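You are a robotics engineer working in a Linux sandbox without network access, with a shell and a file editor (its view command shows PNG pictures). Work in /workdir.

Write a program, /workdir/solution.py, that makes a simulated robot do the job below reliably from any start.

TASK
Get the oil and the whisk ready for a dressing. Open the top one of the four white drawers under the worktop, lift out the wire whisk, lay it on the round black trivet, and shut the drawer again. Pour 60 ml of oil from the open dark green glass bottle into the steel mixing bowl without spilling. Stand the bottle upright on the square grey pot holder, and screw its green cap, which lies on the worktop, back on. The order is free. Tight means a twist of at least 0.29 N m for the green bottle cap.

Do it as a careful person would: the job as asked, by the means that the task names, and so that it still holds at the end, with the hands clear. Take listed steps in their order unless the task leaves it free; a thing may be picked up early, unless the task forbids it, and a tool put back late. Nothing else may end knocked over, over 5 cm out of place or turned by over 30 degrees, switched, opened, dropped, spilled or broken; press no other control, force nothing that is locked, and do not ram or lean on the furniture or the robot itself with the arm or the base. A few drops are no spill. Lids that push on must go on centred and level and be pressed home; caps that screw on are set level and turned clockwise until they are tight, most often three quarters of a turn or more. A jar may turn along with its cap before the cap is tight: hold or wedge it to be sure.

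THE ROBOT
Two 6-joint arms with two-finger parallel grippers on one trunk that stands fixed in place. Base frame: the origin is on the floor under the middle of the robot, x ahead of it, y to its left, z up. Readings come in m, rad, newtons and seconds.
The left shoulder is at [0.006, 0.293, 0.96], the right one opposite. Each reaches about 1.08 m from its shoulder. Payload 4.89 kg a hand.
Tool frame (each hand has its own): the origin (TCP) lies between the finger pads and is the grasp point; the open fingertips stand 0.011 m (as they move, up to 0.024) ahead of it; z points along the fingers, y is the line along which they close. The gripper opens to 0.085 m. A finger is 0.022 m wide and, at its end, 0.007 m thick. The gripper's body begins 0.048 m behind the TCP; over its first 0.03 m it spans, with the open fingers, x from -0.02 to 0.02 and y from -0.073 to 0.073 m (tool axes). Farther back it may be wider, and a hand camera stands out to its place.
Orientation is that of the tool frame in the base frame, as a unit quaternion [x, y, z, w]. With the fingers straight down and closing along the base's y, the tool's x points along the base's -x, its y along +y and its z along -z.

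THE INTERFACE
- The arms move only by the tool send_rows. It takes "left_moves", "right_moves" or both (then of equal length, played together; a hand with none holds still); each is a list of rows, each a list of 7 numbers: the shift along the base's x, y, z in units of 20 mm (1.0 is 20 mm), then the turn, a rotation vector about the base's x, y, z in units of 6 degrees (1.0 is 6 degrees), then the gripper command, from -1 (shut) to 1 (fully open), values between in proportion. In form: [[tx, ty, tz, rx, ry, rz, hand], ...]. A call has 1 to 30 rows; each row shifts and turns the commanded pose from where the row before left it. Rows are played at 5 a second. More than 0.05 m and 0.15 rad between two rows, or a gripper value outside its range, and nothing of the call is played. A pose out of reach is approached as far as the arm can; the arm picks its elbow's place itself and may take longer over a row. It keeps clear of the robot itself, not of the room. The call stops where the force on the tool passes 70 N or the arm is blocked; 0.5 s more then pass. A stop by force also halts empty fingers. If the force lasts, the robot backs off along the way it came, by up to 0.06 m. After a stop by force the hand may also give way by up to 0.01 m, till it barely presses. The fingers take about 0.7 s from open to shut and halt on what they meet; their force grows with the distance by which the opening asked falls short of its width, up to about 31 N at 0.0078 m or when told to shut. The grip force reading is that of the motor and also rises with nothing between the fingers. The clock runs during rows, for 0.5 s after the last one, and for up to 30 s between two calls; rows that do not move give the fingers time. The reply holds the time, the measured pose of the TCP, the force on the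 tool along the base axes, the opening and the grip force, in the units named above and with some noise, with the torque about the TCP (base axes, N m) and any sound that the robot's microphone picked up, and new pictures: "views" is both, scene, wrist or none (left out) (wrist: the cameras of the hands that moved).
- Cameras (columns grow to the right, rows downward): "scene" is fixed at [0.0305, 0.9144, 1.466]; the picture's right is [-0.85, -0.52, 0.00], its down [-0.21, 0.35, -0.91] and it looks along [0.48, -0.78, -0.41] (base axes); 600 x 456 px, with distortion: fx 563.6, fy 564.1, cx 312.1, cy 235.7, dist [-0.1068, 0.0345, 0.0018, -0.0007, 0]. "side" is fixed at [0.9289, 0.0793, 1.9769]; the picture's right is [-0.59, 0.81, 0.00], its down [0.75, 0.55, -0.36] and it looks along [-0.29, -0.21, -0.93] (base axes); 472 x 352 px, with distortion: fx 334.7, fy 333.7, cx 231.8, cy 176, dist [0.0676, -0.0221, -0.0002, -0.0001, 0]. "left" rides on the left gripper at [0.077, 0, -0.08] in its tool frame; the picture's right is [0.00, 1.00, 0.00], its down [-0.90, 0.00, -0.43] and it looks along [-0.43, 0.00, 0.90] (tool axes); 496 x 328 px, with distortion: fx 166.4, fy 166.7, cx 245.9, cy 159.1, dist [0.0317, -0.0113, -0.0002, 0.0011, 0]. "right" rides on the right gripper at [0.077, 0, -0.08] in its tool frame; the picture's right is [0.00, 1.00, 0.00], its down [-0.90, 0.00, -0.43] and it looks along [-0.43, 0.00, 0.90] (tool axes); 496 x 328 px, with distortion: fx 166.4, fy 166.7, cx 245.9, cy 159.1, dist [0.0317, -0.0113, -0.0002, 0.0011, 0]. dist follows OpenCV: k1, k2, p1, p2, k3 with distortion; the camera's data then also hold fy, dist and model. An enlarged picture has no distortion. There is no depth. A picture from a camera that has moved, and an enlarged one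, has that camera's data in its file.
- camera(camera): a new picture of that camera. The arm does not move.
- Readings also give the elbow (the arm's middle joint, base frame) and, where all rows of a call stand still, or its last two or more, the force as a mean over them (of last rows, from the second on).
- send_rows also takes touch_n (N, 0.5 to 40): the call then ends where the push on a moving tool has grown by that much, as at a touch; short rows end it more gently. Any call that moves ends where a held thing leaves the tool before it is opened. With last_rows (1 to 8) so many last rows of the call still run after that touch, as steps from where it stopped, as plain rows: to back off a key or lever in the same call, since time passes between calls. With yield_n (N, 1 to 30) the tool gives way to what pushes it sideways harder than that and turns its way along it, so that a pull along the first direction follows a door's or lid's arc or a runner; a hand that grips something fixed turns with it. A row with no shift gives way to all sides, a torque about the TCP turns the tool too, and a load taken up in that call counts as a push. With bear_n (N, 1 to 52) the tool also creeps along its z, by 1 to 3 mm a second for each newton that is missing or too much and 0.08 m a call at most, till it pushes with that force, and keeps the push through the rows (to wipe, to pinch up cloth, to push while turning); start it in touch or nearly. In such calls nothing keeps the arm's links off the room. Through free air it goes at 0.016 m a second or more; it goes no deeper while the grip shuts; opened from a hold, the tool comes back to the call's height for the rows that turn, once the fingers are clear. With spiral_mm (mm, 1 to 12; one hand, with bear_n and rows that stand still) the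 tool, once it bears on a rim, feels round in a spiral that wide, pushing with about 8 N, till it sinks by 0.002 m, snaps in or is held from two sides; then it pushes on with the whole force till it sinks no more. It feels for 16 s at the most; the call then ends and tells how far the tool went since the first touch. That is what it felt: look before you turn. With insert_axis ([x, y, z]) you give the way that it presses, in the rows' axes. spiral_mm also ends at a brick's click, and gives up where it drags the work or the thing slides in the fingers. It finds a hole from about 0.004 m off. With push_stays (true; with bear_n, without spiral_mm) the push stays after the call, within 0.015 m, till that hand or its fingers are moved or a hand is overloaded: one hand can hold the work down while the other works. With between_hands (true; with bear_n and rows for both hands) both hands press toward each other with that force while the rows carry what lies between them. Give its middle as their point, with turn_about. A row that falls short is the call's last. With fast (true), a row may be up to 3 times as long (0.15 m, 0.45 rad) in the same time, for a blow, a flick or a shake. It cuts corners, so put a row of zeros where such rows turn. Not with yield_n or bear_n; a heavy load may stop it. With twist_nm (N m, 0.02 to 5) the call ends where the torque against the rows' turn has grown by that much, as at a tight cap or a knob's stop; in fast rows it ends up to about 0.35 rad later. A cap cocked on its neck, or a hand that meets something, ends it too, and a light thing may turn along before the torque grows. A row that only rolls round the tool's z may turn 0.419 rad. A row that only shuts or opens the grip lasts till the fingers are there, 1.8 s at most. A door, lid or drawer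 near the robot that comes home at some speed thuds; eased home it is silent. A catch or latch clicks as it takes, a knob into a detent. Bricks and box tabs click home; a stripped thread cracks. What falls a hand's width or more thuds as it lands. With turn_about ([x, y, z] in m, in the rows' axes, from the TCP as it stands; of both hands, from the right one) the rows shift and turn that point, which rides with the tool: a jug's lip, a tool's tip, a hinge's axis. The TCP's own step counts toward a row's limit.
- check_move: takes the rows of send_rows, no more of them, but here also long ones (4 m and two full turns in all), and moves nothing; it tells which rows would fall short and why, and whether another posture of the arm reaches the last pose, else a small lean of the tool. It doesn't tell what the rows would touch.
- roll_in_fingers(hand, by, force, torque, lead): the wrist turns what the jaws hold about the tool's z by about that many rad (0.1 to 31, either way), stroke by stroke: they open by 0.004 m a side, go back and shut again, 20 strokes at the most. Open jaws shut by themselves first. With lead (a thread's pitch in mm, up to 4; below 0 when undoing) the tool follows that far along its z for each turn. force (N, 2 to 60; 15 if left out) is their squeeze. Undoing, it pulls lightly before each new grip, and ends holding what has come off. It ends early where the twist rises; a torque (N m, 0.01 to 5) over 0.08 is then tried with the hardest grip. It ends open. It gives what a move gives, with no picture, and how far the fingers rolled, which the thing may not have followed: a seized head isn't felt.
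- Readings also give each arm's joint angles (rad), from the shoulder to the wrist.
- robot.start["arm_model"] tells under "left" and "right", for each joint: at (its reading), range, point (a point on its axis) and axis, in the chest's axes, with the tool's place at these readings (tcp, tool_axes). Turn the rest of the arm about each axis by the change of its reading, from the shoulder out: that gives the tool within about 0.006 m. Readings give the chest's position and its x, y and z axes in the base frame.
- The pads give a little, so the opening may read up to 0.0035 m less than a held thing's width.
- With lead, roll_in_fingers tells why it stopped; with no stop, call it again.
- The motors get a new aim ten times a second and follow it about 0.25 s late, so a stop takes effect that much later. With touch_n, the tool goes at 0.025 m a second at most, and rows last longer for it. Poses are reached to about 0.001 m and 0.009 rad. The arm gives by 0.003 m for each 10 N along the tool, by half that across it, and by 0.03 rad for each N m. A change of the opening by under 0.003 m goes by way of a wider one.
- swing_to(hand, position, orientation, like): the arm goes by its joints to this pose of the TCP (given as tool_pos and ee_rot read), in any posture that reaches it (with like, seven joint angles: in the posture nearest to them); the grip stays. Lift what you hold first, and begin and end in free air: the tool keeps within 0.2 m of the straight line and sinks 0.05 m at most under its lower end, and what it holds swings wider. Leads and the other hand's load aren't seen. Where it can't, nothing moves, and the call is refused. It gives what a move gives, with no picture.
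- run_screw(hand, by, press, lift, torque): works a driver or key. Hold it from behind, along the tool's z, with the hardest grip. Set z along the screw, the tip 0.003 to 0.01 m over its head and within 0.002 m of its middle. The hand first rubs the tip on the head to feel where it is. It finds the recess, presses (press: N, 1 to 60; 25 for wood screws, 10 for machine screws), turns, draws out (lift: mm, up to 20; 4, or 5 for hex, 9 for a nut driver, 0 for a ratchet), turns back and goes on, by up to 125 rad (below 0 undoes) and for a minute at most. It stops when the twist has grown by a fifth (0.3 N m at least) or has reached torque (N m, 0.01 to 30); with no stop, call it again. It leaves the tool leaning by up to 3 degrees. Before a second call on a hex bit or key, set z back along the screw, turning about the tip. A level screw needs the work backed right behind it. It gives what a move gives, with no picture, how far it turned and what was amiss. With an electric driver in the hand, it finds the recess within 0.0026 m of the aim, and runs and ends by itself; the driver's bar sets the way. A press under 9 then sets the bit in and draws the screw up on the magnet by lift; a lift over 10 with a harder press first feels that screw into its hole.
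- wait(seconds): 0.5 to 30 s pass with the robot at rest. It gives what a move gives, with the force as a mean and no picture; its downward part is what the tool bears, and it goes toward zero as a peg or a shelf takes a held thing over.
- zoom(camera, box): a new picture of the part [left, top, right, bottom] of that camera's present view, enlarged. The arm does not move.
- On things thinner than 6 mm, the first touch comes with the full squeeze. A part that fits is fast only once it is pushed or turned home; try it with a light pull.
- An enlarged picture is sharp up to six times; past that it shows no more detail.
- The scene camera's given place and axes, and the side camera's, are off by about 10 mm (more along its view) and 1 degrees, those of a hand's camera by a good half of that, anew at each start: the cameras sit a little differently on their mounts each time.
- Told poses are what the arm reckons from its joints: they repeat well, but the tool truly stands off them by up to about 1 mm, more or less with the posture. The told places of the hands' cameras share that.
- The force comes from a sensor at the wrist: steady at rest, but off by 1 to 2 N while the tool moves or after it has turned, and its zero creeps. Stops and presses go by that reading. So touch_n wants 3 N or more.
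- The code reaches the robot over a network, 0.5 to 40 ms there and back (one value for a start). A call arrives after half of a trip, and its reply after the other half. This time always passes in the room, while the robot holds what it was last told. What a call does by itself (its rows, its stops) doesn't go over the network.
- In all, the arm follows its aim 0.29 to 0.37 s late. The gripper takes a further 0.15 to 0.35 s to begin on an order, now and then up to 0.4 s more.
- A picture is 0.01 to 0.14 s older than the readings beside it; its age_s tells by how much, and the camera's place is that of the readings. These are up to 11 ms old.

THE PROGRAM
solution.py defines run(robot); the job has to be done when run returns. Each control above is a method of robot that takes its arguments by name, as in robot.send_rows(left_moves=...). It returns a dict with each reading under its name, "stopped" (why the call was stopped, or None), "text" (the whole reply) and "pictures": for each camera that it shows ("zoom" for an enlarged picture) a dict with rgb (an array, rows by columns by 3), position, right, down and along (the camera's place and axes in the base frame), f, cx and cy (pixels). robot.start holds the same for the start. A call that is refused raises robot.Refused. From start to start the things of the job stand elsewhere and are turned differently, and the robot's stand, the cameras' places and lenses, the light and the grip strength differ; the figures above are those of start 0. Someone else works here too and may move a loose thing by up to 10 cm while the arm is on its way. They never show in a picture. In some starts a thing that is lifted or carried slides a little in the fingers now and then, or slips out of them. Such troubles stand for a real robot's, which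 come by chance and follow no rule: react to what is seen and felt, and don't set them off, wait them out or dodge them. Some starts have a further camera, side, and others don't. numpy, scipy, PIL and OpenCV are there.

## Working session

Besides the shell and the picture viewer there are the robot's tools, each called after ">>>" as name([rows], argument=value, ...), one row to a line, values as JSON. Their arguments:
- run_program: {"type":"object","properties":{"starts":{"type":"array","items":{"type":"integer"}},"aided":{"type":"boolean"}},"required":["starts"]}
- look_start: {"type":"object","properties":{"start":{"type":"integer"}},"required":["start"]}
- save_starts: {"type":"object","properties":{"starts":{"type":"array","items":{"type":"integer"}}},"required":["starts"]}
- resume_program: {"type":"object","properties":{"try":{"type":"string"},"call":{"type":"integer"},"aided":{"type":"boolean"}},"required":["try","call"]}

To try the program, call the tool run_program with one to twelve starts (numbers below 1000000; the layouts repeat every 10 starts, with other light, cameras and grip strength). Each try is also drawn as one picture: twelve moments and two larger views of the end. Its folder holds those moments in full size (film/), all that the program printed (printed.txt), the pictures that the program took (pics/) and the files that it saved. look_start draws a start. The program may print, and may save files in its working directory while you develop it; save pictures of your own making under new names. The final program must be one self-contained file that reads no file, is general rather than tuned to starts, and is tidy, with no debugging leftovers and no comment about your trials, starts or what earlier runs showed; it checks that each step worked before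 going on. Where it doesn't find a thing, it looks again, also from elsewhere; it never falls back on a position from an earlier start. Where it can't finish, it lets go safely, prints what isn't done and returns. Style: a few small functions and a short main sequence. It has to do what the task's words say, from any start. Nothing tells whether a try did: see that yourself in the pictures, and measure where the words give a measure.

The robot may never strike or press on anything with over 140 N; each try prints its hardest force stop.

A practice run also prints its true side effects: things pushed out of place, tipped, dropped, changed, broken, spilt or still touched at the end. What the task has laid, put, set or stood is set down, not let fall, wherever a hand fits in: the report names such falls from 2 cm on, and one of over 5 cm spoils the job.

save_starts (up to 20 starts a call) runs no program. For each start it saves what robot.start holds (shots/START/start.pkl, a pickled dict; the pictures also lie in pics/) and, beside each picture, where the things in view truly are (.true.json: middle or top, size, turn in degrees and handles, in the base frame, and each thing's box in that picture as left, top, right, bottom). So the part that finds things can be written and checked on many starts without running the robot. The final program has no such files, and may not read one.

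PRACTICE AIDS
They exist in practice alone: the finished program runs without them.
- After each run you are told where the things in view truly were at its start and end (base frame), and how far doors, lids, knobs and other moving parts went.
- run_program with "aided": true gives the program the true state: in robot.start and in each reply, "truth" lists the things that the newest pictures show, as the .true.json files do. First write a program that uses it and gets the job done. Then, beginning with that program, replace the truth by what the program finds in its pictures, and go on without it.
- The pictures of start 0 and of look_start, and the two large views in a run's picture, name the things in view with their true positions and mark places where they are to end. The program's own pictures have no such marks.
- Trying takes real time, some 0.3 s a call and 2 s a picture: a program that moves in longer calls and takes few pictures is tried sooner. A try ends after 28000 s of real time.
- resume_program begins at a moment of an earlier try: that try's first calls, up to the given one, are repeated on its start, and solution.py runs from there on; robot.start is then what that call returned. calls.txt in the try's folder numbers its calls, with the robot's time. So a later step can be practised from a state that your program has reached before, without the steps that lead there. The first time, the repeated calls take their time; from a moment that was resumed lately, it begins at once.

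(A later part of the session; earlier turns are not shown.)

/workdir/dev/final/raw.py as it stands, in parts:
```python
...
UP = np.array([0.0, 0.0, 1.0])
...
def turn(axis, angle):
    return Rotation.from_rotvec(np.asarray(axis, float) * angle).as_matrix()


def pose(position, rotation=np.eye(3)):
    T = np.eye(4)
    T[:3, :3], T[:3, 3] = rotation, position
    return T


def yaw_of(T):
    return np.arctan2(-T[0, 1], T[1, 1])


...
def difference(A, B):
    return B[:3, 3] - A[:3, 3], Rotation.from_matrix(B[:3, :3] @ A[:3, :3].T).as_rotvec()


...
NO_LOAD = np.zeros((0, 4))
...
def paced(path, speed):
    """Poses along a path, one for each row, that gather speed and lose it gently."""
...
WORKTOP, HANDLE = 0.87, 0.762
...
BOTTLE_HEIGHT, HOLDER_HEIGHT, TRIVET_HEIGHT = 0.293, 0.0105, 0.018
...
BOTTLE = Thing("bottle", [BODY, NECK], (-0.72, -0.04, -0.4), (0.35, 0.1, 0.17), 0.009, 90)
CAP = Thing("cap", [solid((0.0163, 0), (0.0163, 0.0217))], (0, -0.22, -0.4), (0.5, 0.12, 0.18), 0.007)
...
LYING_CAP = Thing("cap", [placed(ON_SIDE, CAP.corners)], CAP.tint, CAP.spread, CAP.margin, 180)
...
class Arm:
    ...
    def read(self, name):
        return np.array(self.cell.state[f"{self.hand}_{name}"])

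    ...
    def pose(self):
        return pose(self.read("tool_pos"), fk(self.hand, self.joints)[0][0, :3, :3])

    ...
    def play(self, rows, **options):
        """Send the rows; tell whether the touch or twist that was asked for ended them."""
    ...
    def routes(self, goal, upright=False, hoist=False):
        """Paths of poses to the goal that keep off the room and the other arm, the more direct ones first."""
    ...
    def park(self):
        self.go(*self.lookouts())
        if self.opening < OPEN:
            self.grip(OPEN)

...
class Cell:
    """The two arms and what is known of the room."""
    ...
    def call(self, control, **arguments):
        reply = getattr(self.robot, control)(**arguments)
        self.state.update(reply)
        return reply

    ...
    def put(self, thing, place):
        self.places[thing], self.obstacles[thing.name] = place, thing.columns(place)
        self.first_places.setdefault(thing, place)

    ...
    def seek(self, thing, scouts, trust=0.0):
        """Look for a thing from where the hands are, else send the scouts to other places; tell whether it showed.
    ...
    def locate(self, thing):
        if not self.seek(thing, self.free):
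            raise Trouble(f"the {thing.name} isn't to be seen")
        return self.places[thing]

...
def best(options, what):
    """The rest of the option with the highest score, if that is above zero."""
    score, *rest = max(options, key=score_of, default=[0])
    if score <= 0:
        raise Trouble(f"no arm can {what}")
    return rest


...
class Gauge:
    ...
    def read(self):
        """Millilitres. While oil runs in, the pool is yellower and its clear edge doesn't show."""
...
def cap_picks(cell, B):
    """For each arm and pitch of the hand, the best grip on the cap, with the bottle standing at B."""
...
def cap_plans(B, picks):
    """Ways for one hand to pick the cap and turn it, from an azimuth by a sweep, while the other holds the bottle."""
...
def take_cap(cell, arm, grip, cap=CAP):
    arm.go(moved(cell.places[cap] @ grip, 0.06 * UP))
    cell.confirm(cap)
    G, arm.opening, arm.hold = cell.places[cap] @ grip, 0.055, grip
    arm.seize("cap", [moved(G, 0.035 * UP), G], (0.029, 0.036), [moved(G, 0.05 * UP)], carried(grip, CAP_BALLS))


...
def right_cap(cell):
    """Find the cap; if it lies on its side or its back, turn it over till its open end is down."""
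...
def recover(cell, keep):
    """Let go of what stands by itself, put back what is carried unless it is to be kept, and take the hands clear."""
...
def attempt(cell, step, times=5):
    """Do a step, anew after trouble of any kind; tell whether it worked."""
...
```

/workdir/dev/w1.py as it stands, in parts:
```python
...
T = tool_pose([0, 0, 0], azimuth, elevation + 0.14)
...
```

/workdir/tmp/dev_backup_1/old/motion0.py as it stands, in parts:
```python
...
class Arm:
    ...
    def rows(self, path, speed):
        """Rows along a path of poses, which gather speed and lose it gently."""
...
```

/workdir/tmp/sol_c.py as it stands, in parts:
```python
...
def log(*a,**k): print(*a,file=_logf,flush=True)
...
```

```bash
cd /workdir/dev; cat > e12.py <<'E'


def hoisted(path, F, rng, spread):
    inwards, along, up = spread ** 0.5 * rng.normal(size=3) * [0.08, 0.08, 0.03]
    bulge = F[:3, :3] @ [max(-0.035, 0.14 - 0.2 * spread + inwards), along, up]
    first, last, shares = path[0][:3, 3], path[-1][:3, 3], np.linspace(0, 1, len(path))
    places = (first + (last - first) * [s ** 3, s ** 3, s * (2 - s)] + np.sin(np.pi * s) * bulge for s in shares)
    return np.array([pose(place, T[:3, :3]) for place, T in zip(places, path)])


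def run(robot):
    cell = Cell(robot)
    attempt(cell, survey); attempt(cell, stand_bottle)
    rng = np.random.default_rng()
    local = lambda T: (inv(cell.front) @ T)[:3, 3]
    for k in range(4):
        try:
            right_cap(cell)
            B = cell.places[BOTTLE]
            arm, pick, grip, azimuth, sweep = best(cap_plans(B, cap_picks(cell, B)), "screw the cap on")
            take_cap(cell, arm, pick)
            if k == 3:
                break
            goal = pose(B[:3, 3] + (BOTTLE_HEIGHT + 0.035) * UP, turn(UP, azimuth - yaw_of(pick))) @ pick
            path = next(chain(arm.routes(goal, upright=True, hoist=True), arm.routes(goal, hoist=True), arm.routes(goal)))
            stops = paced(path, 0.12); rows = [arm.row(*difference(A, B)) for A, B in zip(stops, stops[1:])]
            n = int(rng.uniform(0.15, 0.85) * len(rows))
            for row in rows[n:]: row[6] = 0.0
            arm.opening, arm.held, arm.load, arm.origin, arm.way_out = 0.0425, None, NO_LOAD, [], []
            arm.play(rows[:n + 3]); at = local(stops[n + 1] @ inv(pick))
            cell.call("wait", seconds=2); arm.park()
            if not cell.seek(CAP, cell.free):
                cell.put(CAP, cell.locate(LYING_CAP))
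            print(k, "from", (at - WORKTOP * UP).round(2), "went", (local(cell.places[CAP]) - at)[:2].round(2))
        except Trouble as t:
            print(k, t); log("TROUBLE", t)
            if "seen" in str(t):
                print("from", (at - WORKTOP * UP).round(2)); break
            recover(cell, ())
E
./mk e12
```

```text
(no output)
```

>>> run_program(starts=[0,1,2,3,4,5,6,8], aided=true)

```text
start 0: the program crashed; ended at 0 s after 0 calls; force stops 0; side effects: none; picture: runs/033_start0/film.png
truly, at the start (base frame, m): top worktop drawer middle [0.828, -0.329, 0.746], slid to 0.0 (shut 0.0, open 0.475); trivet middle [0.66, -0.381, 0.879], turned -46.0 degrees; olive oil bottle middle [0.932, 0.04, 1.016], turned 148.0 degrees; steel mixing bowl middle [1.065, -0.307, 0.922], turned -49.0 degrees; pot holder middle [0.814, -0.15, 0.876], turned -142.0 degrees
truly, at the end (base frame, m): top worktop drawer middle [0.828, -0.329, 0.746], slid to 0.0 (shut 0.0, open 0.475); trivet middle [0.66, -0.381, 0.879], turned -46.0 degrees; olive oil bottle middle [0.932, 0.04, 1.016], turned 148.0 degrees; steel mixing bowl middle [1.065, -0.307, 0.922], turned -49.0 degrees; pot holder middle [0.814, -0.15, 0.876], turned -142.0 degrees
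truly, parts that move: top worktop drawer slides from 0 (shut) to 475 (open) mm: 0 at the start, 0 to 0 on the way, 0 at the end
Traceback (most recent call last):
  File "solution.py", line 1703, in run
    attempt(cell, survey); attempt(cell, stand_bottle)
    ^^^^^^^
NameError: name 'attempt' is not defined

start 1: the program crashed; ended at 0 s after 0 calls; force stops 0; side effects: none; picture: runs/033_start1/film.png
truly, at the start (base frame, m): top worktop drawer middle [0.965, 0.192, 0.746], slid to 0.0 (shut 0.0, open 0.475); trivet middle [0.96, 0.023, 0.879], turned 140.0 degrees; olive oil bottle middle [0.68, 0.435, 1.016], turned 96.0 degrees; steel mixing bowl middle [0.901, 0.386, 0.922], turned 136.0 degrees; pot holder middle [0.777, 0.15, 0.876], turned -44.0 degrees
truly, at the end (base frame, m): top worktop drawer middle [0.965, 0.192, 0.746], slid to 0.0 (shut 0.0, open 0.475); trivet middle [0.96, 0.023, 0.879], turned 140.0 degrees; olive oil bottle middle [0.68, 0.435, 1.016], turned 96.0 degrees; steel mixing bowl middle [0.901, 0.386, 0.922], turned 136.0 degrees; pot holder middle [0.777, 0.15, 0.876], turned -44.0 degrees
truly, parts that move: top worktop drawer slides from 0 (shut) to 475 (open) mm: 0 at the start, 0 to 0 on the way, 0 at the end
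Traceback (most recent call last):
  File "solution.py", line 1703, in run
    attempt(cell, survey); attempt(cell, stand_bottle)
    ^^^^^^^
NameError: name 'attempt' is not defined

start 2: the program crashed; ended at 0 s after 0 calls; force stops 0; side effects: none; picture: runs/033_start2/film.png
truly, at the start (base frame, m): top worktop drawer middle [0.918, -0.247, 0.746], slid to 0.0 (shut 0.0, open 0.475); trivet middle [0.799, -0.339, 0.879], turned 3.0 degrees; olive oil bottle middle [0.881, 0.206, 1.016], turned 70.0 degrees; steel mixing bowl middle [1.02, -0.05, 0.922], turned -90.0 degrees; pot holder middle [0.8, -0.13, 0.876], turned -90.0 degrees
truly, at the end (base frame, m): top worktop drawer middle [0.918, -0.247, 0.746], slid to 0.0 (shut 0.0, open 0.475); trivet middle [0.799, -0.339, 0.879], turned 3.0 degrees; olive oil bottle middle [0.881, 0.206, 1.016], turned 70.0 degrees; steel mixing bowl middle [1.02, -0.05, 0.922], turned -90.0 degrees; pot holder middle [0.8, -0.13, 0.876], turned -90.0 degrees
truly, parts that move: top worktop drawer slides from 0 (shut) to 475 (open) mm: 0 at the start, 0 to 0 on the way, 0 at the end
Traceback (most recent call last):
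  File "solution.py", line 1703, in run
    attempt(cell, survey); attempt(cell, stand_bottle)
    ^^^^^^^
NameError: name 'attempt' is not defined

start 3: the program crashed; ended at 0 s after 0 calls; force stops 0; side effects: none; picture: runs/033_start3/film.png
truly, at the start (base frame, m): top worktop drawer middle [0.93, 0.156, 0.746], slid to 0.0 (shut 0.0, open 0.475); trivet middle [0.927, -0.042, 0.879], turned 50.0 degrees; olive oil bottle middle [0.478, 0.332, 1.016], turned -53.0 degrees; steel mixing bowl middle [0.969, 0.4, 0.922], turned -46.0 degrees; pot holder middle [0.734, 0.12, 0.876], turned 45.0 degrees
truly, at the end (base frame, m): top worktop drawer middle [0.93, 0.156, 0.746], slid to 0.0 (shut 0.0, open 0.475); trivet middle [0.927, -0.042, 0.879], turned 50.0 degrees; olive oil bottle middle [0.478, 0.332, 1.016], turned -53.0 degrees; steel mixing bowl middle [0.969, 0.4, 0.922], turned -46.0 degrees; pot holder middle [0.734, 0.12, 0.876], turned 45.0 degrees
truly, parts that move: top worktop drawer slides from 0 (shut) to 475 (open) mm: 0 at the start, 0 to 0 on the way, 0 at the end
Traceback (most recent call last):
  File "solution.py", line 1703, in run
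    attempt(cell, survey); attempt(cell, stand_bottle)
    ^^^^^^^
NameError: name 'attempt' is not defined

start 4: the program crashed; ended at 0 s after 0 calls; force stops 0; side effects: none; picture: runs/033_start4/film.png
truly, at the start (base frame, m): top worktop drawer middle [0.895, 0.262, 0.746], slid to 0.0 (shut 0.0, open 0.475); trivet middle [0.874, 0.078, 0.879], turned -46.0 degrees; olive oil bottle middle [0.503, 0.556, 1.016], turned 28.0 degrees; steel mixing bowl middle [0.87, 0.52, 0.922], turned 45.0 degrees; pot holder middle [0.728, 0.261, 0.876], turned -45.0 degrees
truly, at the end (base frame, m): top worktop drawer middle [0.895, 0.262, 0.746], slid to 0.0 (shut 0.0, open 0.475); trivet middle [0.874, 0.078, 0.879], turned -46.0 degrees; olive oil bottle middle [0.503, 0.556, 1.016], turned 28.0 degrees; steel mixing bowl middle [0.87, 0.52, 0.922], turned 45.0 degrees; pot holder middle [0.728, 0.261, 0.876], turned -45.0 degrees
truly, parts that move: top worktop drawer slides from 0 (shut) to 475 (open) mm: 0 at the start, 0 to 0 on the way, 0 at the end
Traceback (most recent call last):
  File "solution.py", line 1703, in run
    attempt(cell, survey); attempt(cell, stand_bottle)
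    ^^^^^^^
NameError: name 'attempt' is not defined

start 5: the program crashed; ended at 0 s after 0 calls; force stops 0; side effects: none; picture: runs/033_start5/film.png
truly, at the start (base frame, m): top worktop drawer middle [0.895, 0.192, 0.746], slid to 0.0 (shut 0.0, open 0.475); trivet middle [0.928, -0.02, 0.879], turned -50.0 degrees; olive oil bottle middle [0.488, 0.374, 1.016], turned 16.0 degrees; steel mixing bowl middle [0.876, 0.413, 0.922], turned -25.0 degrees; pot holder middle [0.741, 0.129, 0.876], turned 159.0 degrees; green bottle cap middle [0.594, 0.255, 0.881], turned -45.0 degrees
truly, at the end (base frame, m): top worktop drawer middle [0.895, 0.192, 0.746], slid to 0.0 (shut 0.0, open 0.475); trivet middle [0.928, -0.02, 0.879], turned -50.0 degrees; olive oil bottle middle [0.488, 0.374, 1.016], turned 16.0 degrees; steel mixing bowl middle [0.876, 0.413, 0.922], turned -25.0 degrees; pot holder middle [0.741, 0.129, 0.876], turned 159.0 degrees; green bottle cap middle [0.594, 0.255, 0.881], turned -45.0 degrees
truly, parts that move: top worktop drawer slides from 0 (shut) to 475 (open) mm: 0 at the start, 0 to 0 on the way, 0 at the end
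Traceback (most recent call last):
  File "solution.py", line 1703, in run
    attempt(cell, survey); attempt(cell, stand_bottle)
    ^^^^^^^
NameError: name 'attempt' is not defined

start 6: the program crashed; ended at 0 s after 0 calls; force stops 0; side effects: none; picture: runs/033_start6/film.png
truly, at the start (base frame, m): top worktop drawer middle [0.93, 0.156, 0.746], slid to 0.0 (shut 0.0, open 0.475); trivet middle [0.972, -0.064, 0.879], turned -49.0 degrees; olive oil bottle middle [0.491, 0.42, 1.016], turned 1.0 degrees; steel mixing bowl middle [0.974, 0.441, 0.922], turned -126.0 degrees; pot holder middle [0.789, 0.093, 0.876], turned 125.0 degrees
truly, at the end (base frame, m): top worktop drawer middle [0.93, 0.156, 0.746], slid to 0.0 (shut 0.0, open 0.475); trivet middle [0.972, -0.064, 0.879], turned -49.0 degrees; olive oil bottle middle [0.491, 0.42, 1.016], turned 1.0 degrees; steel mixing bowl middle [0.974, 0.441, 0.922], turned -126.0 degrees; pot holder middle [0.789, 0.093, 0.876], turned 125.0 degrees
truly, parts that move: top worktop drawer slides from 0 (shut) to 475 (open) mm: 0 at the start, 0 to 0 on the way, 0 at the end
Traceback (most recent call last):
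  File "solution.py", line 1703, in run
    attempt(cell, survey); attempt(cell, stand_bottle)
    ^^^^^^^
NameError: name 'attempt' is not defined

start 8: the program crashed; ended at 0 s after 0 calls; force stops 0; side effects: none; picture: runs/033_start8/film.png
truly, at the start (base frame, m): top worktop drawer middle [0.758, -0.258, 0.746], slid to 0.0 (shut 0.0, open 0.475); trivet middle [0.579, -0.231, 0.879], turned 162.0 degrees; olive oil bottle middle [0.957, 0.04, 1.016], turned 70.0 degrees; steel mixing bowl middle [0.969, -0.24, 0.922], turned 122.0 degrees; pot holder middle [0.756, -0.092, 0.876], turned -135.0 degrees
truly, at the end (base frame, m): top worktop drawer middle [0.758, -0.258, 0.746], slid to 0.0 (shut 0.0, open 0.475); trivet middle [0.579, -0.231, 0.879], turned 162.0 degrees; olive oil bottle middle [0.957, 0.04, 1.016], turned 70.0 degrees; steel mixing bowl middle [0.969, -0.24, 0.922], turned 122.0 degrees; pot holder middle [0.756, -0.092, 0.876], turned -135.0 degrees
truly, parts that move: top worktop drawer slides from 0 (shut) to 475 (open) mm: 0 at the start, 0 to 0 on the way, 0 at the end
Traceback (most recent call last):
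  File "solution.py", line 1703, in run
    attempt(cell, survey); attempt(cell, stand_bottle)
    ^^^^^^^
NameError: name 'attempt' is not defined
```

```bash
cd /workdir/dev; cp old/v032/solution.py ../solution.py; for d in ../runs/033_*; do echo $d; grep "^lie\|^plan turn\|TROUBLE" $d/log.txt | tr '\n' ';'; echo; done
```

```text
../runs/033_start0

../runs/033_start1

../runs/033_start2

../runs/033_start3

../runs/033_start4

../runs/033_start5

../runs/033_start6

../runs/033_start8
```

```bash
cd /workdir/dev; ./mk main0 e12; python3 mock2.py 4 2>&1 | tail -8
```

```text
0 from [0.16 0.26 0.15] went [-0.08  0.  ]
1 from [0.16 0.26 0.15] went [-0.08  0.  ]
2 from [0.13 0.26 0.12] went [-0.05  0.  ]
4 sim 86 cpu 8
```

>>> run_program(starts=[0,1,2,3,4,5,6,8], aided=true)

```text
start 0: the program crashed; ended at 89 s after 139 calls; force stops 0; side effects: none; picture: runs/034_start0/film.png
truly, at the start (base frame, m): top worktop drawer middle [0.828, -0.329, 0.746], slid to 0.0 (shut 0.0, open 0.475); trivet middle [0.66, -0.381, 0.879], turned -46.0 degrees; olive oil bottle middle [0.932, 0.04, 1.016], turned 148.0 degrees; steel mixing bowl middle [1.065, -0.307, 0.922], turned -49.0 degrees; pot holder middle [0.814, -0.15, 0.876], turned -142.0 degrees
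truly, at the end (base frame, m): top worktop drawer middle [0.828, -0.329, 0.746], slid to 0.0 (shut 0.0, open 0.475); trivet middle [0.66, -0.381, 0.879], turned -46.0 degrees; olive oil bottle middle [0.932, 0.04, 1.016], turned 148.0 degrees; steel mixing bowl middle [1.065, -0.307, 0.922], turned -49.0 degrees; pot holder middle [0.814, -0.15, 0.876], turned -142.0 degrees
truly, parts that move: top worktop drawer slides from 0 (shut) to 475 (open) mm: 0 at the start, 0 to 0 on the way, 0 at the end
survey: name 'starts' is not defined
survey: name 'starts' is not defined
survey: name 'starts' is not defined
survey: name 'starts' is not defined
survey: name 'starts' is not defined
stand_bottle: <<run_path>.Thing object at 0x7f032f9a4640>
stand_bottle: <<run_path>.Thing object at 0x7f032f9a4640>
stand_bottle: <<run_path>.Thing object at 0x7f032f9a4640>
stand_bottle: <<run_path>.Thing object at 0x7f032f9a4640>
stand_bottle: <<run_path>.Thing object at 0x7f032f9a4640>
Traceback (most recent call last):
  File "solution.py", line 1748, in run
    right_cap(cell)
    ~~~~~~~~~^^^^^^
  File "solution.py", line 1552, in right_cap
    if not cell.seek(CAP, cell.free):
           ~~~~~~~~~^^^^^^^^^^^^^^^^
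  File "solution.py", line 934, in seek
    last, place = self.places.get(thing), self.glance(thing)
                                          ~~~~~~~~~~~^^^^^^^
  File "solution.py", line 925, in glance
    others = [self.spot(thing, guess) for guess in guesses]
              ~~~~~~~~~^^^^^^^^^^^^^^
  File "solution.py", line 909, in spot
    quality, place = thing.find(views, self.front, self.around(near, 0.11, 0.005))
                     ~~~~~~~~~~^^^^^^^^^^^^^^^^^^^^^^^^^^^^^^^^^^^^^^^^^^^^^^^^^^^
  File "solution.py", line 565, in find
    log(self.name, len(views), round(scores.max(), 2), round(share, 2), values, round(max(s[1] for s in starts), 2))
                                                                                                        ^^^^^^
NameError: name 'starts' is not defined

start 1: the program crashed; ended at 96 s after 139 calls; force stops 0; side effects: none; picture: runs/034_start1/film.png
truly, at the start (base frame, m): top worktop drawer middle [0.965, 0.192, 0.746], slid to 0.0 (shut 0.0, open 0.475); trivet middle [0.96, 0.023, 0.879], turned 140.0 degrees; olive oil bottle middle [0.68, 0.435, 1.016], turned 96.0 degrees; steel mixing bowl middle [0.901, 0.386, 0.922], turned 136.0 degrees; pot holder middle [0.777, 0.15, 0.876], turned -44.0 degrees
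truly, at the end (base frame, m): top worktop drawer middle [0.965, 0.192, 0.746], slid to 0.0 (shut 0.0, open 0.475); trivet middle [0.96, 0.023, 0.879], turned 140.0 degrees; olive oil bottle middle [0.68, 0.435, 1.016], turned 96.0 degrees; steel mixing bowl middle [0.901, 0.386, 0.922], turned 136.0 degrees; pot holder middle [0.777, 0.15, 0.876], turned -44.0 degrees
truly, parts that move: top worktop drawer slides from 0 (shut) to 475 (open) mm: 0 at the start, 0 to 0 on the way, 0 at the end
survey: name 'starts' is not defined
survey: name 'starts' is not defined
survey: name 'starts' is not defined
survey: name 'starts' is not defined
survey: name 'starts' is not defined
stand_bottle: <<run_path>.Thing object at 0x7f9e50ec4640>
stand_bottle: <<run_path>.Thing object at 0x7f9e50ec4640>
stand_bottle: <<run_path>.Thing object at 0x7f9e50ec4640>
stand_bottle: <<run_path>.Thing object at 0x7f9e50ec4640>
stand_bottle: <<run_path>.Thing object at 0x7f9e50ec4640>
Traceback (most recent call last):
  File "solution.py", line 1748, in run
    right_cap(cell)
    ~~~~~~~~~^^^^^^
  File "solution.py", line 1552, in right_cap
    if not cell.seek(CAP, cell.free):
           ~~~~~~~~~^^^^^^^^^^^^^^^^
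  File "solution.py", line 934, in seek
    last, place = self.places.get(thing), self.glance(thing)
                                          ~~~~~~~~~~~^^^^^^^
  File "solution.py", line 925, in glance
    others = [self.spot(thing, guess) for guess in guesses]
              ~~~~~~~~~^^^^^^^^^^^^^^
  File "solution.py", line 909, in spot
    quality, place = thing.find(views, self.front, self.around(near, 0.11, 0.005))
                     ~~~~~~~~~~^^^^^^^^^^^^^^^^^^^^^^^^^^^^^^^^^^^^^^^^^^^^^^^^^^^
  File "solution.py", line 565, in find
    log(self.name, len(views), round(scores.max(), 2), round(share, 2), values, round(max(s[1] for s in starts), 2))
                                                                                                        ^^^^^^
NameError: name 'starts' is not defined

start 2: the program crashed; ended at 91 s after 139 calls; force stops 0; side effects: none; picture: runs/034_start2/film.png
truly, at the start (base frame, m): top worktop drawer middle [0.918, -0.247, 0.746], slid to 0.0 (shut 0.0, open 0.475); trivet middle [0.799, -0.339, 0.879], turned 3.0 degrees; olive oil bottle middle [0.881, 0.206, 1.016], turned 70.0 degrees; steel mixing bowl middle [1.02, -0.05, 0.922], turned -90.0 degrees; pot holder middle [0.8, -0.13, 0.876], turned -90.0 degrees
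truly, at the end (base frame, m): top worktop drawer middle [0.918, -0.247, 0.746], slid to 0.0 (shut 0.0, open 0.475); trivet middle [0.799, -0.339, 0.879], turned 3.0 degrees; olive oil bottle middle [0.881, 0.206, 1.016], turned 70.0 degrees; steel mixing bowl middle [1.02, -0.05, 0.922], turned -90.0 degrees; pot holder middle [0.8, -0.13, 0.876], turned -90.0 degrees
truly, parts that move: top worktop drawer slides from 0 (shut) to 475 (open) mm: 0 at the start, 0 to 0 on the way, 0 at the end
survey: name 'starts' is not defined
survey: name 'starts' is not defined
survey: name 'starts' is not defined
survey: name 'starts' is not defined
survey: name 'starts' is not defined
stand_bottle: <<run_path>.Thing object at 0x7f228e798640>
stand_bottle: <<run_path>.Thing object at 0x7f228e798640>
stand_bottle: <<run_path>.Thing object at 0x7f228e798640>
stand_bottle: <<run_path>.Thing object at 0x7f228e798640>
stand_bottle: <<run_path>.Thing object at 0x7f228e798640>
Traceback (most recent call last):
  File "solution.py", line 1748, in run
    right_cap(cell)
    ~~~~~~~~~^^^^^^
  File "solution.py", line 1552, in right_cap
    if not cell.seek(CAP, cell.free):
           ~~~~~~~~~^^^^^^^^^^^^^^^^
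  File "solution.py", line 934, in seek
    last, place = self.places.get(thing), self.glance(thing)
                                          ~~~~~~~~~~~^^^^^^^
  File "solution.py", line 925, in glance
    others = [self.spot(thing, guess) for guess in guesses]
              ~~~~~~~~~^^^^^^^^^^^^^^
  File "solution.py", line 909, in spot
    quality, place = thing.find(views, self.front, self.around(near, 0.11, 0.005))
                     ~~~~~~~~~~^^^^^^^^^^^^^^^^^^^^^^^^^^^^^^^^^^^^^^^^^^^^^^^^^^^
  File "solution.py", line 565, in find
    log(self.name, len(views), round(scores.max(), 2), round(share, 2), values, round(max(s[1] for s in starts), 2))
                                                                                                        ^^^^^^
NameError: name 'starts' is not defined

start 3: the program crashed; ended at 102 s after 139 calls; force stops 0; side effects: none; picture: runs/034_start3/film.png
truly, at the start (base frame, m): top worktop drawer middle [0.93, 0.156, 0.746], slid to 0.0 (shut 0.0, open 0.475); trivet middle [0.927, -0.042, 0.879], turned 50.0 degrees; olive oil bottle middle [0.478, 0.332, 1.016], turned -53.0 degrees; steel mixing bowl middle [0.969, 0.4, 0.922], turned -46.0 degrees; pot holder middle [0.734, 0.12, 0.876], turned 45.0 degrees
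truly, at the end (base frame, m): top worktop drawer middle [0.93, 0.156, 0.746], slid to 0.0 (shut 0.0, open 0.475); trivet middle [0.927, -0.042, 0.879], turned 50.0 degrees; olive oil bottle middle [0.478, 0.332, 1.016], turned -53.0 degrees; steel mixing bowl middle [0.969, 0.4, 0.922], turned -46.0 degrees; pot holder middle [0.734, 0.12, 0.876], turned 45.0 degrees
truly, parts that move: top worktop drawer slides from 0 (shut) to 475 (open) mm: 0 at the start, 0 to 0 on the way, 0 at the end
survey: name 'starts' is not defined
survey: name 'starts' is not defined
survey: name 'starts' is not defined
survey: name 'starts' is not defined
survey: name 'starts' is not defined
stand_bottle: <<run_path>.Thing object at 0x7f3cc9b9c640>
stand_bottle: <<run_path>.Thing object at 0x7f3cc9b9c640>
stand_bottle: <<run_path>.Thing object at 0x7f3cc9b9c640>
stand_bottle: <<run_path>.Thing object at 0x7f3cc9b9c640>
stand_bottle: <<run_path>.Thing object at 0x7f3cc9b9c640>
Traceback (most recent call last):
  File "solution.py", line 1748, in run
    right_cap(cell)
    ~~~~~~~~~^^^^^^
  File "solution.py", line 1552, in right_cap
    if not cell.seek(CAP, cell.free):
           ~~~~~~~~~^^^^^^^^^^^^^^^^
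  File "solution.py", line 934, in seek
    last, place = self.places.get(thing), self.glance(thing)
                                          ~~~~~~~~~~~^^^^^^^
  File "solution.py", line 925, in glance
    others = [self.spot(thing, guess) for guess in guesses]
              ~~~~~~~~~^^^^^^^^^^^^^^
  File "solution.py", line 909, in spot
    quality, place = thing.find(views, self.front, self.around(near, 0.11, 0.005))
                     ~~~~~~~~~~^^^^^^^^^^^^^^^^^^^^^^^^^^^^^^^^^^^^^^^^^^^^^^^^^^^
  File "solution.py", line 565, in find
    log(self.name, len(views), round(scores.max(), 2), round(share, 2), values, round(max(s[1] for s in starts), 2))
                                                                                                        ^^^^^^
NameError: name 'starts' is not defined

start 4: the program crashed; ended at 105 s after 139 calls; force stops 0; side effects: none; picture: runs/034_start4/film.png
truly, at the start (base frame, m): top worktop drawer middle [0.895, 0.262, 0.746], slid to 0.0 (shut 0.0, open 0.475); trivet middle [0.874, 0.078, 0.879], turned -46.0 degrees; olive oil bottle middle [0.503, 0.556, 1.016], turned 28.0 degrees; steel mixing bowl middle [0.87, 0.52, 0.922], turned 45.0 degrees; pot holder middle [0.728, 0.261, 0.876], turned -45.0 degrees
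truly, at the end (base frame, m): top worktop drawer middle [0.895, 0.262, 0.746], slid to 0.0 (shut 0.0, open 0.475); trivet middle [0.874, 0.078, 0.879], turned -46.0 degrees; olive oil bottle middle [0.503, 0.556, 1.016], turned 28.0 degrees; steel mixing bowl middle [0.87, 0.52, 0.922], turned 45.0 degrees; pot holder middle [0.728, 0.261, 0.876], turned -45.0 degrees
truly, parts that move: top worktop drawer slides from 0 (shut) to 475 (open) mm: 0 at the start, 0 to 0 on the way, 0 at the end
survey: name 'starts' is not defined
survey: name 'starts' is not defined
survey: name 'starts' is not defined
survey: name 'starts' is not defined
survey: name 'starts' is not defined
stand_bottle: <<run_path>.Thing object at 0x7fc73c6a0640>
stand_bottle: <<run_path>.Thing object at 0x7fc73c6a0640>
stand_bottle: <<run_path>.Thing object at 0x7fc73c6a0640>
stand_bottle: <<run_path>.Thing object at 0x7fc73c6a0640>
stand_bottle: <<run_path>.Thing object at 0x7fc73c6a0640>
Traceback (most recent call last):
  File "solution.py", line 1748, in run
    right_cap(cell)
    ~~~~~~~~~^^^^^^
  File "solution.py", line 1552, in right_cap
    if not cell.seek(CAP, cell.free):
           ~~~~~~~~~^^^^^^^^^^^^^^^^
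  File "solution.py", line 934, in seek
    last, place = self.places.get(thing), self.glance(thing)
                                          ~~~~~~~~~~~^^^^^^^
  File "solution.py", line 925, in glance
    others = [self.spot(thing, guess) for guess in guesses]
              ~~~~~~~~~^^^^^^^^^^^^^^
  File "solution.py", line 909, in spot
    quality, place = thing.find(views, self.front, self.around(near, 0.11, 0.005))
                     ~~~~~~~~~~^^^^^^^^^^^^^^^^^^^^^^^^^^^^^^^^^^^^^^^^^^^^^^^^^^^
  File "solution.py", line 565, in find
    log(self.name, len(views), round(scores.max(), 2), round(share, 2), values, round(max(s[1] for s in starts), 2))
                                                                                                        ^^^^^^
NameError: name 'starts' is not defined

start 5: the program crashed; ended at 103 s after 139 calls; force stops 0; side effects: none; picture: runs/034_start5/film.png
truly, at the start (base frame, m): top worktop drawer middle [0.895, 0.192, 0.746], slid to 0.0 (shut 0.0, open 0.475); trivet middle [0.928, -0.02, 0.879], turned -50.0 degrees; olive oil bottle middle [0.488, 0.374, 1.016], turned 16.0 degrees; steel mixing bowl middle [0.876, 0.413, 0.922], turned -25.0 degrees; pot holder middle [0.741, 0.129, 0.876], turned 159.0 degrees; green bottle cap middle [0.594, 0.255, 0.881], turned -45.0 degrees
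truly, at the end (base frame, m): top worktop drawer middle [0.895, 0.192, 0.746], slid to 0.0 (shut 0.0, open 0.475); trivet middle [0.928, -0.02, 0.879], turned -50.0 degrees; olive oil bottle middle [0.488, 0.374, 1.016], turned 16.0 degrees; steel mixing bowl middle [0.876, 0.413, 0.922], turned -25.0 degrees; pot holder middle [0.741, 0.129, 0.876], turned 159.0 degrees
truly, parts that move: top worktop drawer slides from 0 (shut) to 475 (open) mm: 0 at the start, 0 to 0 on the way, 0 at the end
survey: name 'starts' is not defined
survey: name 'starts' is not defined
survey: name 'starts' is not defined
survey: name 'starts' is not defined
survey: name 'starts' is not defined
stand_bottle: <<run_path>.Thing object at 0x7fa13aaa0640>
stand_bottle: <<run_path>.Thing object at 0x7fa13aaa0640>
stand_bottle: <<run_path>.Thing object at 0x7fa13aaa0640>
stand_bottle: <<run_path>.Thing object at 0x7fa13aaa0640>
stand_bottle: <<run_path>.Thing object at 0x7fa13aaa0640>
Traceback (most recent call last):
  File "solution.py", line 1748, in run
    right_cap(cell)
    ~~~~~~~~~^^^^^^
  File "solution.py", line 1552, in right_cap
    if not cell.seek(CAP, cell.free):
           ~~~~~~~~~^^^^^^^^^^^^^^^^
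  File "solution.py", line 934, in seek
    last, place = self.places.get(thing), self.glance(thing)
                                          ~~~~~~~~~~~^^^^^^^
  File "solution.py", line 925, in glance
    others = [self.spot(thing, guess) for guess in guesses]
              ~~~~~~~~~^^^^^^^^^^^^^^
  File "solution.py", line 909, in spot
    quality, place = thing.find(views, self.front, self.around(near, 0.11, 0.005))
                     ~~~~~~~~~~^^^^^^^^^^^^^^^^^^^^^^^^^^^^^^^^^^^^^^^^^^^^^^^^^^^
  File "solution.py", line 565, in find
    log(self.name, len(views), round(scores.max(), 2), round(share, 2), values, round(max(s[1] for s in starts), 2))
                                                                                                        ^^^^^^
NameError: name 'starts' is not defined

start 6: the program crashed; ended at 105 s after 139 calls; force stops 0; side effects: none; picture: runs/034_start6/film.png
truly, at the start (base frame, m): top worktop drawer middle [0.93, 0.156, 0.746], slid to 0.0 (shut 0.0, open 0.475); trivet middle [0.972, -0.064, 0.879], turned -49.0 degrees; olive oil bottle middle [0.491, 0.42, 1.016], turned 1.0 degrees; steel mixing bowl middle [0.974, 0.441, 0.922], turned -126.0 degrees; pot holder middle [0.789, 0.093, 0.876], turned 125.0 degrees
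truly, at the end (base frame, m): top worktop drawer middle [0.93, 0.156, 0.746], slid to 0.0 (shut 0.0, open 0.475); trivet middle [0.972, -0.064, 0.879], turned -49.0 degrees; olive oil bottle middle [0.491, 0.42, 1.016], turned 1.0 degrees; steel mixing bowl middle [0.974, 0.441, 0.922], turned -126.0 degrees; pot holder middle [0.789, 0.093, 0.876], turned 125.0 degrees
truly, parts that move: top worktop drawer slides from 0 (shut) to 475 (open) mm: 0 at the start, 0 to 0 on the way, 0 at the end
survey: name 'starts' is not defined
survey: name 'starts' is not defined
survey: name 'starts' is not defined
survey: name 'starts' is not defined
survey: name 'starts' is not defined
stand_bottle: <<run_path>.Thing object at 0x7f4d41f98640>
stand_bottle: <<run_path>.Thing object at 0x7f4d41f98640>
stand_bottle: <<run_path>.Thing object at 0x7f4d41f98640>
stand_bottle: <<run_path>.Thing object at 0x7f4d41f98640>
stand_bottle: <<run_path>.Thing object at 0x7f4d41f98640>
Traceback (most recent call last):
  File "solution.py", line 1748, in run
    right_cap(cell)
    ~~~~~~~~~^^^^^^
  File "solution.py", line 1552, in right_cap
    if not cell.seek(CAP, cell.free):
           ~~~~~~~~~^^^^^^^^^^^^^^^^
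  File "solution.py", line 934, in seek
    last, place = self.places.get(thing), self.glance(thing)
                                          ~~~~~~~~~~~^^^^^^^
  File "solution.py", line 925, in glance
    others = [self.spot(thing, guess) for guess in guesses]
              ~~~~~~~~~^^^^^^^^^^^^^^
  File "solution.py", line 909, in spot
    quality, place = thing.find(views, self.front, self.around(near, 0.11, 0.005))
                     ~~~~~~~~~~^^^^^^^^^^^^^^^^^^^^^^^^^^^^^^^^^^^^^^^^^^^^^^^^^^^
  File "solution.py", line 565, in find
    log(self.name, len(views), round(scores.max(), 2), round(share, 2), values, round(max(s[1] for s in starts), 2))
                                                                                                        ^^^^^^
NameError: name 'starts' is not defined

start 8: the program crashed; ended at 91 s after 139 calls; force stops 0; side effects: none; picture: runs/034_start8/film.png
truly, at the start (base frame, m): top worktop drawer middle [0.758, -0.258, 0.746], slid to 0.0 (shut 0.0, open 0.475); trivet middle [0.579, -0.231, 0.879], turned 162.0 degrees; olive oil bottle middle [0.957, 0.04, 1.016], turned 70.0 degrees; steel mixing bowl middle [0.969, -0.24, 0.922], turned 122.0 degrees; pot holder middle [0.756, -0.092, 0.876], turned -135.0 degrees
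truly, at the end (base frame, m): top worktop drawer middle [0.758, -0.258, 0.746], slid to 0.0 (shut 0.0, open 0.475); trivet middle [0.579, -0.231, 0.879], turned 162.0 degrees; olive oil bottle middle [0.957, 0.04, 1.016], turned 70.0 degrees; steel mixing bowl middle [0.969, -0.24, 0.922], turned 122.0 degrees; pot holder middle [0.756, -0.092, 0.876], turned -135.0 degrees
truly, parts that move: top worktop drawer slides from 0 (shut) to 475 (open) mm: 0 at the start, 0 to 0 on the way, 0 at the end
survey: name 'starts' is not defined
survey: name 'starts' is not defined
survey: name 'starts' is not defined
survey: name 'starts' is not defined
survey: name 'starts' is not defined
stand_bottle: <<run_path>.Thing object at 0x7f7d5e9ac640>
stand_bottle: <<run_path>.Thing object at 0x7f7d5e9ac640>
stand_bottle: <<run_path>.Thing object at 0x7f7d5e9ac640>
stand_bottle: <<run_path>.Thing object at 0x7f7d5e9ac640>
stand_bottle: <<run_path>.Thing object at 0x7f7d5e9ac640>
Traceback (most recent call last):
  File "solution.py", line 1748, in run
    right_cap(cell)
    ~~~~~~~~~^^^^^^
  File "solution.py", line 1552, in right_cap
    if not cell.seek(CAP, cell.free):
           ~~~~~~~~~^^^^^^^^^^^^^^^^
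  File "solution.py", line 934, in seek
    last, place = self.places.get(thing), self.glance(thing)
                                          ~~~~~~~~~~~^^^^^^^
  File "solution.py", line 925, in glance
    others = [self.spot(thing, guess) for guess in guesses]
              ~~~~~~~~~^^^^^^^^^^^^^^
  File "solution.py", line 909, in spot
    quality, place = thing.find(views, self.front, self.around(near, 0.11, 0.005))
                     ~~~~~~~~~~^^^^^^^^^^^^^^^^^^^^^^^^^^^^^^^^^^^^^^^^^^^^^^^^^^^
  File "solution.py", line 565, in find
    log(self.name, len(views), round(scores.max(), 2), round(share, 2), values, round(max(s[1] for s in starts), 2))
                                                                                                        ^^^^^^
NameError: name 'starts' is not defined
```

```bash
cd /workdir/dev; cp old/v032/solution.py ../solution.py; for d in ../runs/034_*; do echo $d; grep "^lie\|^plan turn\|TROUBLE" $d/log.txt | tr '\n' ';'; echo; done
```

```text
../runs/034_start0
TROUBLE Traceback (most recent call last):;TROUBLE Traceback (most recent call last):;TROUBLE Traceback (most recent call last):;TROUBLE Traceback (most recent call last):;TROUBLE Traceback (most recent call last):;TROUBLE Traceback (most recent call last):;TROUBLE Traceback (most recent call last):;TROUBLE Traceback (most recent call last):;TROUBLE Traceback (most recent call last):;TROUBLE Traceback (most recent call last):;
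../runs/034_start1
TROUBLE Traceback (most recent call last):;TROUBLE Traceback (most recent call last):;TROUBLE Traceback (most recent call last):;TROUBLE Traceback (most recent call last):;TROUBLE Traceback (most recent call last):;TROUBLE Traceback (most recent call last):;TROUBLE Traceback (most recent call last):;TROUBLE Traceback (most recent call last):;TROUBLE Traceback (most recent call last):;TROUBLE Traceback (most recent call last):;
../runs/034_start2
TROUBLE Traceback (most recent call last):;TROUBLE Traceback (most recent call last):;TROUBLE Traceback (most recent call last):;TROUBLE Traceback (most recent call last):;TROUBLE Traceback (most recent call last):;TROUBLE Traceback (most recent call last):;TROUBLE Traceback (most recent call last):;TROUBLE Traceback (most recent call last):;TROUBLE Traceback (most recent call last):;TROUBLE Traceback (most recent call last):;
../runs/034_start3
TROUBLE Traceback (most recent call last):;TROUBLE Traceback (most recent call last):;TROUBLE Traceback (most recent call last):;TROUBLE Traceback (most recent call last):;TROUBLE Traceback (most recent call last):;TROUBLE Traceback (most recent call last):;TROUBLE Traceback (most recent call last):;TROUBLE Traceback (most recent call last):;TROUBLE Traceback (most recent call last):;TROUBLE Traceback (most recent call last):;
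../runs/034_start4
TROUBLE Traceback (most recent call last):;TROUBLE Traceback (most recent call last):;TROUBLE Traceback (most recent call last):;TROUBLE Traceback (most recent call last):;TROUBLE Traceback (most recent call last):;TROUBLE Traceback (most recent call last):;TROUBLE Traceback (most recent call last):;TROUBLE Traceback (most recent call last):;TROUBLE Traceback (most recent call last):;TROUBLE Traceback (most recent call last):;
../runs/034_start5
TROUBLE Traceback (most recent call last):;TROUBLE Traceback (most recent call last):;TROUBLE Traceback (most recent call last):;TROUBLE Traceback (most recent call last):;TROUBLE Traceback (most recent call last):;TROUBLE Traceback (most recent call last):;TROUBLE Traceback (most recent call last):;TROUBLE Traceback (most recent call last):;TROUBLE Traceback (most recent call last):;TROUBLE Traceback (most recent call last):;
../runs/034_start6
TROUBLE Traceback (most recent call last):;TROUBLE Traceback (most recent call last):;TROUBLE Traceback (most recent call last):;TROUBLE Traceback (most recent call last):;TROUBLE Traceback (most recent call last):;TROUBLE Traceback (most recent call last):;TROUBLE Traceback (most recent call last):;TROUBLE Traceback (most recent call last):;TROUBLE Traceback (most recent call last):;TROUBLE Traceback (most recent call last):;
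../runs/034_start8
TROUBLE Traceback (most recent call last):;TROUBLE Traceback (most recent call last):;TROUBLE Traceback (most recent call last):;TROUBLE Traceback (most recent call last):;TROUBLE Traceback (most recent call last):;TROUBLE Traceback (most recent call last):;TROUBLE Traceback (most recent call last):;TROUBLE Traceback (most recent call last):;TROUBLE Traceback (most recent call last):;TROUBLE Traceback (most recent call last):;
```

```bash
cd /workdir/dev; sed -i 's/, round(max(s\[1\] for s in starts), 2))/)/' things.py; cat > undef.py <<'E'
import sys,dis,builtins,types
for f in sys.argv[1:]:
    code=compile(open(f).read(),f,'exec')
    known={i.argval for i in dis.get_instructions(code) if i.opname in('STORE_NAME','STORE_GLOBAL')}|set(dir(builtins))
    def walk(c):
        for i in dis.get_instructions(c):
            if i.opname=='LOAD_GLOBAL' and i.argval not in known: print(f,i.positions.lineno,i.argval)
        for k in c.co_consts:
            if isinstance(k,types.CodeType): walk(k)
    walk(code)
E
./mk main0 e12; python3 undef.py ../solution.py final/raw.py; grep -n "^ *log(" $(for p in $(cat parts.txt); do echo $p.py; done) | grep -v "^cap.py" | cut -c1-170
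```

```text
things.py:82:        log(self.name, len(views), round(scores.max(), 2), round(share, 2), values)
things.py:135:    log("whisk", *max(found, key=score_of)[:1], max(found, key=score_of)[1][:3, 3], np.degrees(yaw_of(max(found, key=score_of)[1])))
cell.py:135:    log("plan", what, round(score, 4), [getattr(r, "hand", r) for r in rest if np.ndim(r) == 0])
survey.py:15:        log("mount", share, difference(MOUNT, mount))
survey.py:32:            log("front", rough, length, values, share)
oil.py:48:        log("hold", values, round(share, 2), round(clarity, 2))
oil.py:165:        log("zero", len(floor), clarity, *(middle - bowl[:3, 3] if clarity else ()))
oil.py:182:        log("oil", self.arm.cell.state["time_s"], round(depth * 1000, 1), round(POOL_ML * depth, 1), np.median(np.abs(dry - np.median(dry, 0))).round(3), round
oil.py:197:        log("tilt", round(tilt, 2), round(flow, 1))
```

>>> run_program(starts=[4,5], aided=true)

```text
start 4: the program ran to its end; ended at 138 s after 122 calls; force stops 0; side effects: none; picture: runs/035_start4/film.png
truly, at the start (base frame, m): top worktop drawer middle [0.895, 0.262, 0.746], slid to 0.0 (shut 0.0, open 0.475); trivet middle [0.874, 0.078, 0.879], turned -46.0 degrees; olive oil bottle middle [0.503, 0.556, 1.016], turned 28.0 degrees; steel mixing bowl middle [0.87, 0.52, 0.922], turned 45.0 degrees; pot holder middle [0.728, 0.261, 0.876], turned -45.0 degrees
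truly, at the end (base frame, m): top worktop drawer middle [0.895, 0.262, 0.746], slid to 0.0 (shut 0.0, open 0.475); trivet middle [0.874, 0.078, 0.879], turned -46.0 degrees; olive oil bottle middle [0.718, 0.249, 1.026], turned 0.0 degrees; steel mixing bowl middle [0.87, 0.52, 0.922], turned 45.0 degrees; pot holder middle [0.728, 0.261, 0.876], turned -45.0 degrees
truly, parts that move: top worktop drawer slides from 0 (shut) to 475 (open) mm: 0 at the start, 0 to 0 on the way, 0 at the end; kitchen scale tare button slides from 0 (shut) to 2 (open) mm: -0 at the start, -0 to -0 on the way, -0 at the end; second worktop drawer slides from 0 (shut) to 475 (open) mm: 0 at the start, 0 to 0 on the way, 0 at the end
0 from [0.16 0.26 0.15] went [-0.06 -0.06]
1 the right arm finds no clear way
2 the cap isn't where it was
3 the cap isn't where it was

start 5: the program ran to its end; ended at 273 s after 244 calls; force stops 0; side effects: olive oil/cap on the floor; picture: runs/035_start5/film.png
truly, at the start (base frame, m): top worktop drawer middle [0.895, 0.192, 0.746], slid to 0.0 (shut 0.0, open 0.475); trivet middle [0.928, -0.02, 0.879], turned -50.0 degrees; olive oil bottle middle [0.488, 0.374, 1.016], turned 16.0 degrees; steel mixing bowl middle [0.876, 0.413, 0.922], turned -25.0 degrees; pot holder middle [0.741, 0.129, 0.876], turned 159.0 degrees; green bottle cap middle [0.594, 0.255, 0.881], turned -45.0 degrees
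truly, at the end (base frame, m): top worktop drawer middle [0.895, 0.192, 0.746], slid to 0.0 (shut 0.0, open 0.475); trivet middle [0.928, -0.02, 0.879], turned -50.0 degrees; olive oil bottle middle [0.75, 0.14, 1.026], turned 0.0 degrees; steel mixing bowl middle [0.919, 0.488, 0.922], turned -25.0 degrees; pot holder middle [0.741, 0.129, 0.876], turned 159.0 degrees
truly, parts that move: top worktop drawer slides from 0 (shut) to 475 (open) mm: 0 at the start, 0 to 0 on the way, 0 at the end; oven temperature dial turns from 0 (shut) to 280 (open) degrees: 0 at the start, 0 to 0 on the way, 0 at the end; second worktop drawer slides from 0 (shut) to 475 (open) mm: 0 at the start, 0 to 0 on the way, 0 at the end; kitchen scale tare button slides from 0 (shut) to 2 (open) mm: -0 at the start, -0 to -0 on the way, -0 at the end
0 from [0.23 0.23 0.27] went [0.15 0.09]
1 the left hand missed the cap
2 the cap slipped out of the left hand
3 the cap isn't to be seen
from [0.23 0.23 0.27]
```

```bash
cd /workdir/dev; cp old/v032/solution.py ../solution.py; for d in ../runs/035_*; do echo $d; grep "^lie\|^plan turn\|TROUBLE" $d/log.txt | tr '\n' ';' | cut -c1-600; echo; done
```

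```text
../runs/035_start4
lie 1.55 1.18 -0.44;lie 0.93 0.9 0.3;plan turn the cap over 0.003 ['right'];TROUBLE the right arm finds no clear way;lie 0.95 0.91 0.17;plan turn the cap over 0.003 ['right'];TROUBLE the cap isn't where it was;lie 0.9 0.89 0.29;plan turn the cap over 0.003 ['right'];TROUBLE the cap isn't where it was;

../runs/035_start5
lie 1.56 1.15 -0.49;lie 1.01 1.0 0.53;plan turn the cap over 0.003 ['left'];TROUBLE the left hand missed the cap;lie 0.84 0.92 0.59;plan turn the cap over 0.003 ['left'];TROUBLE the cap slipped out of the left hand;TROUBLE the cap isn't to be seen;
```

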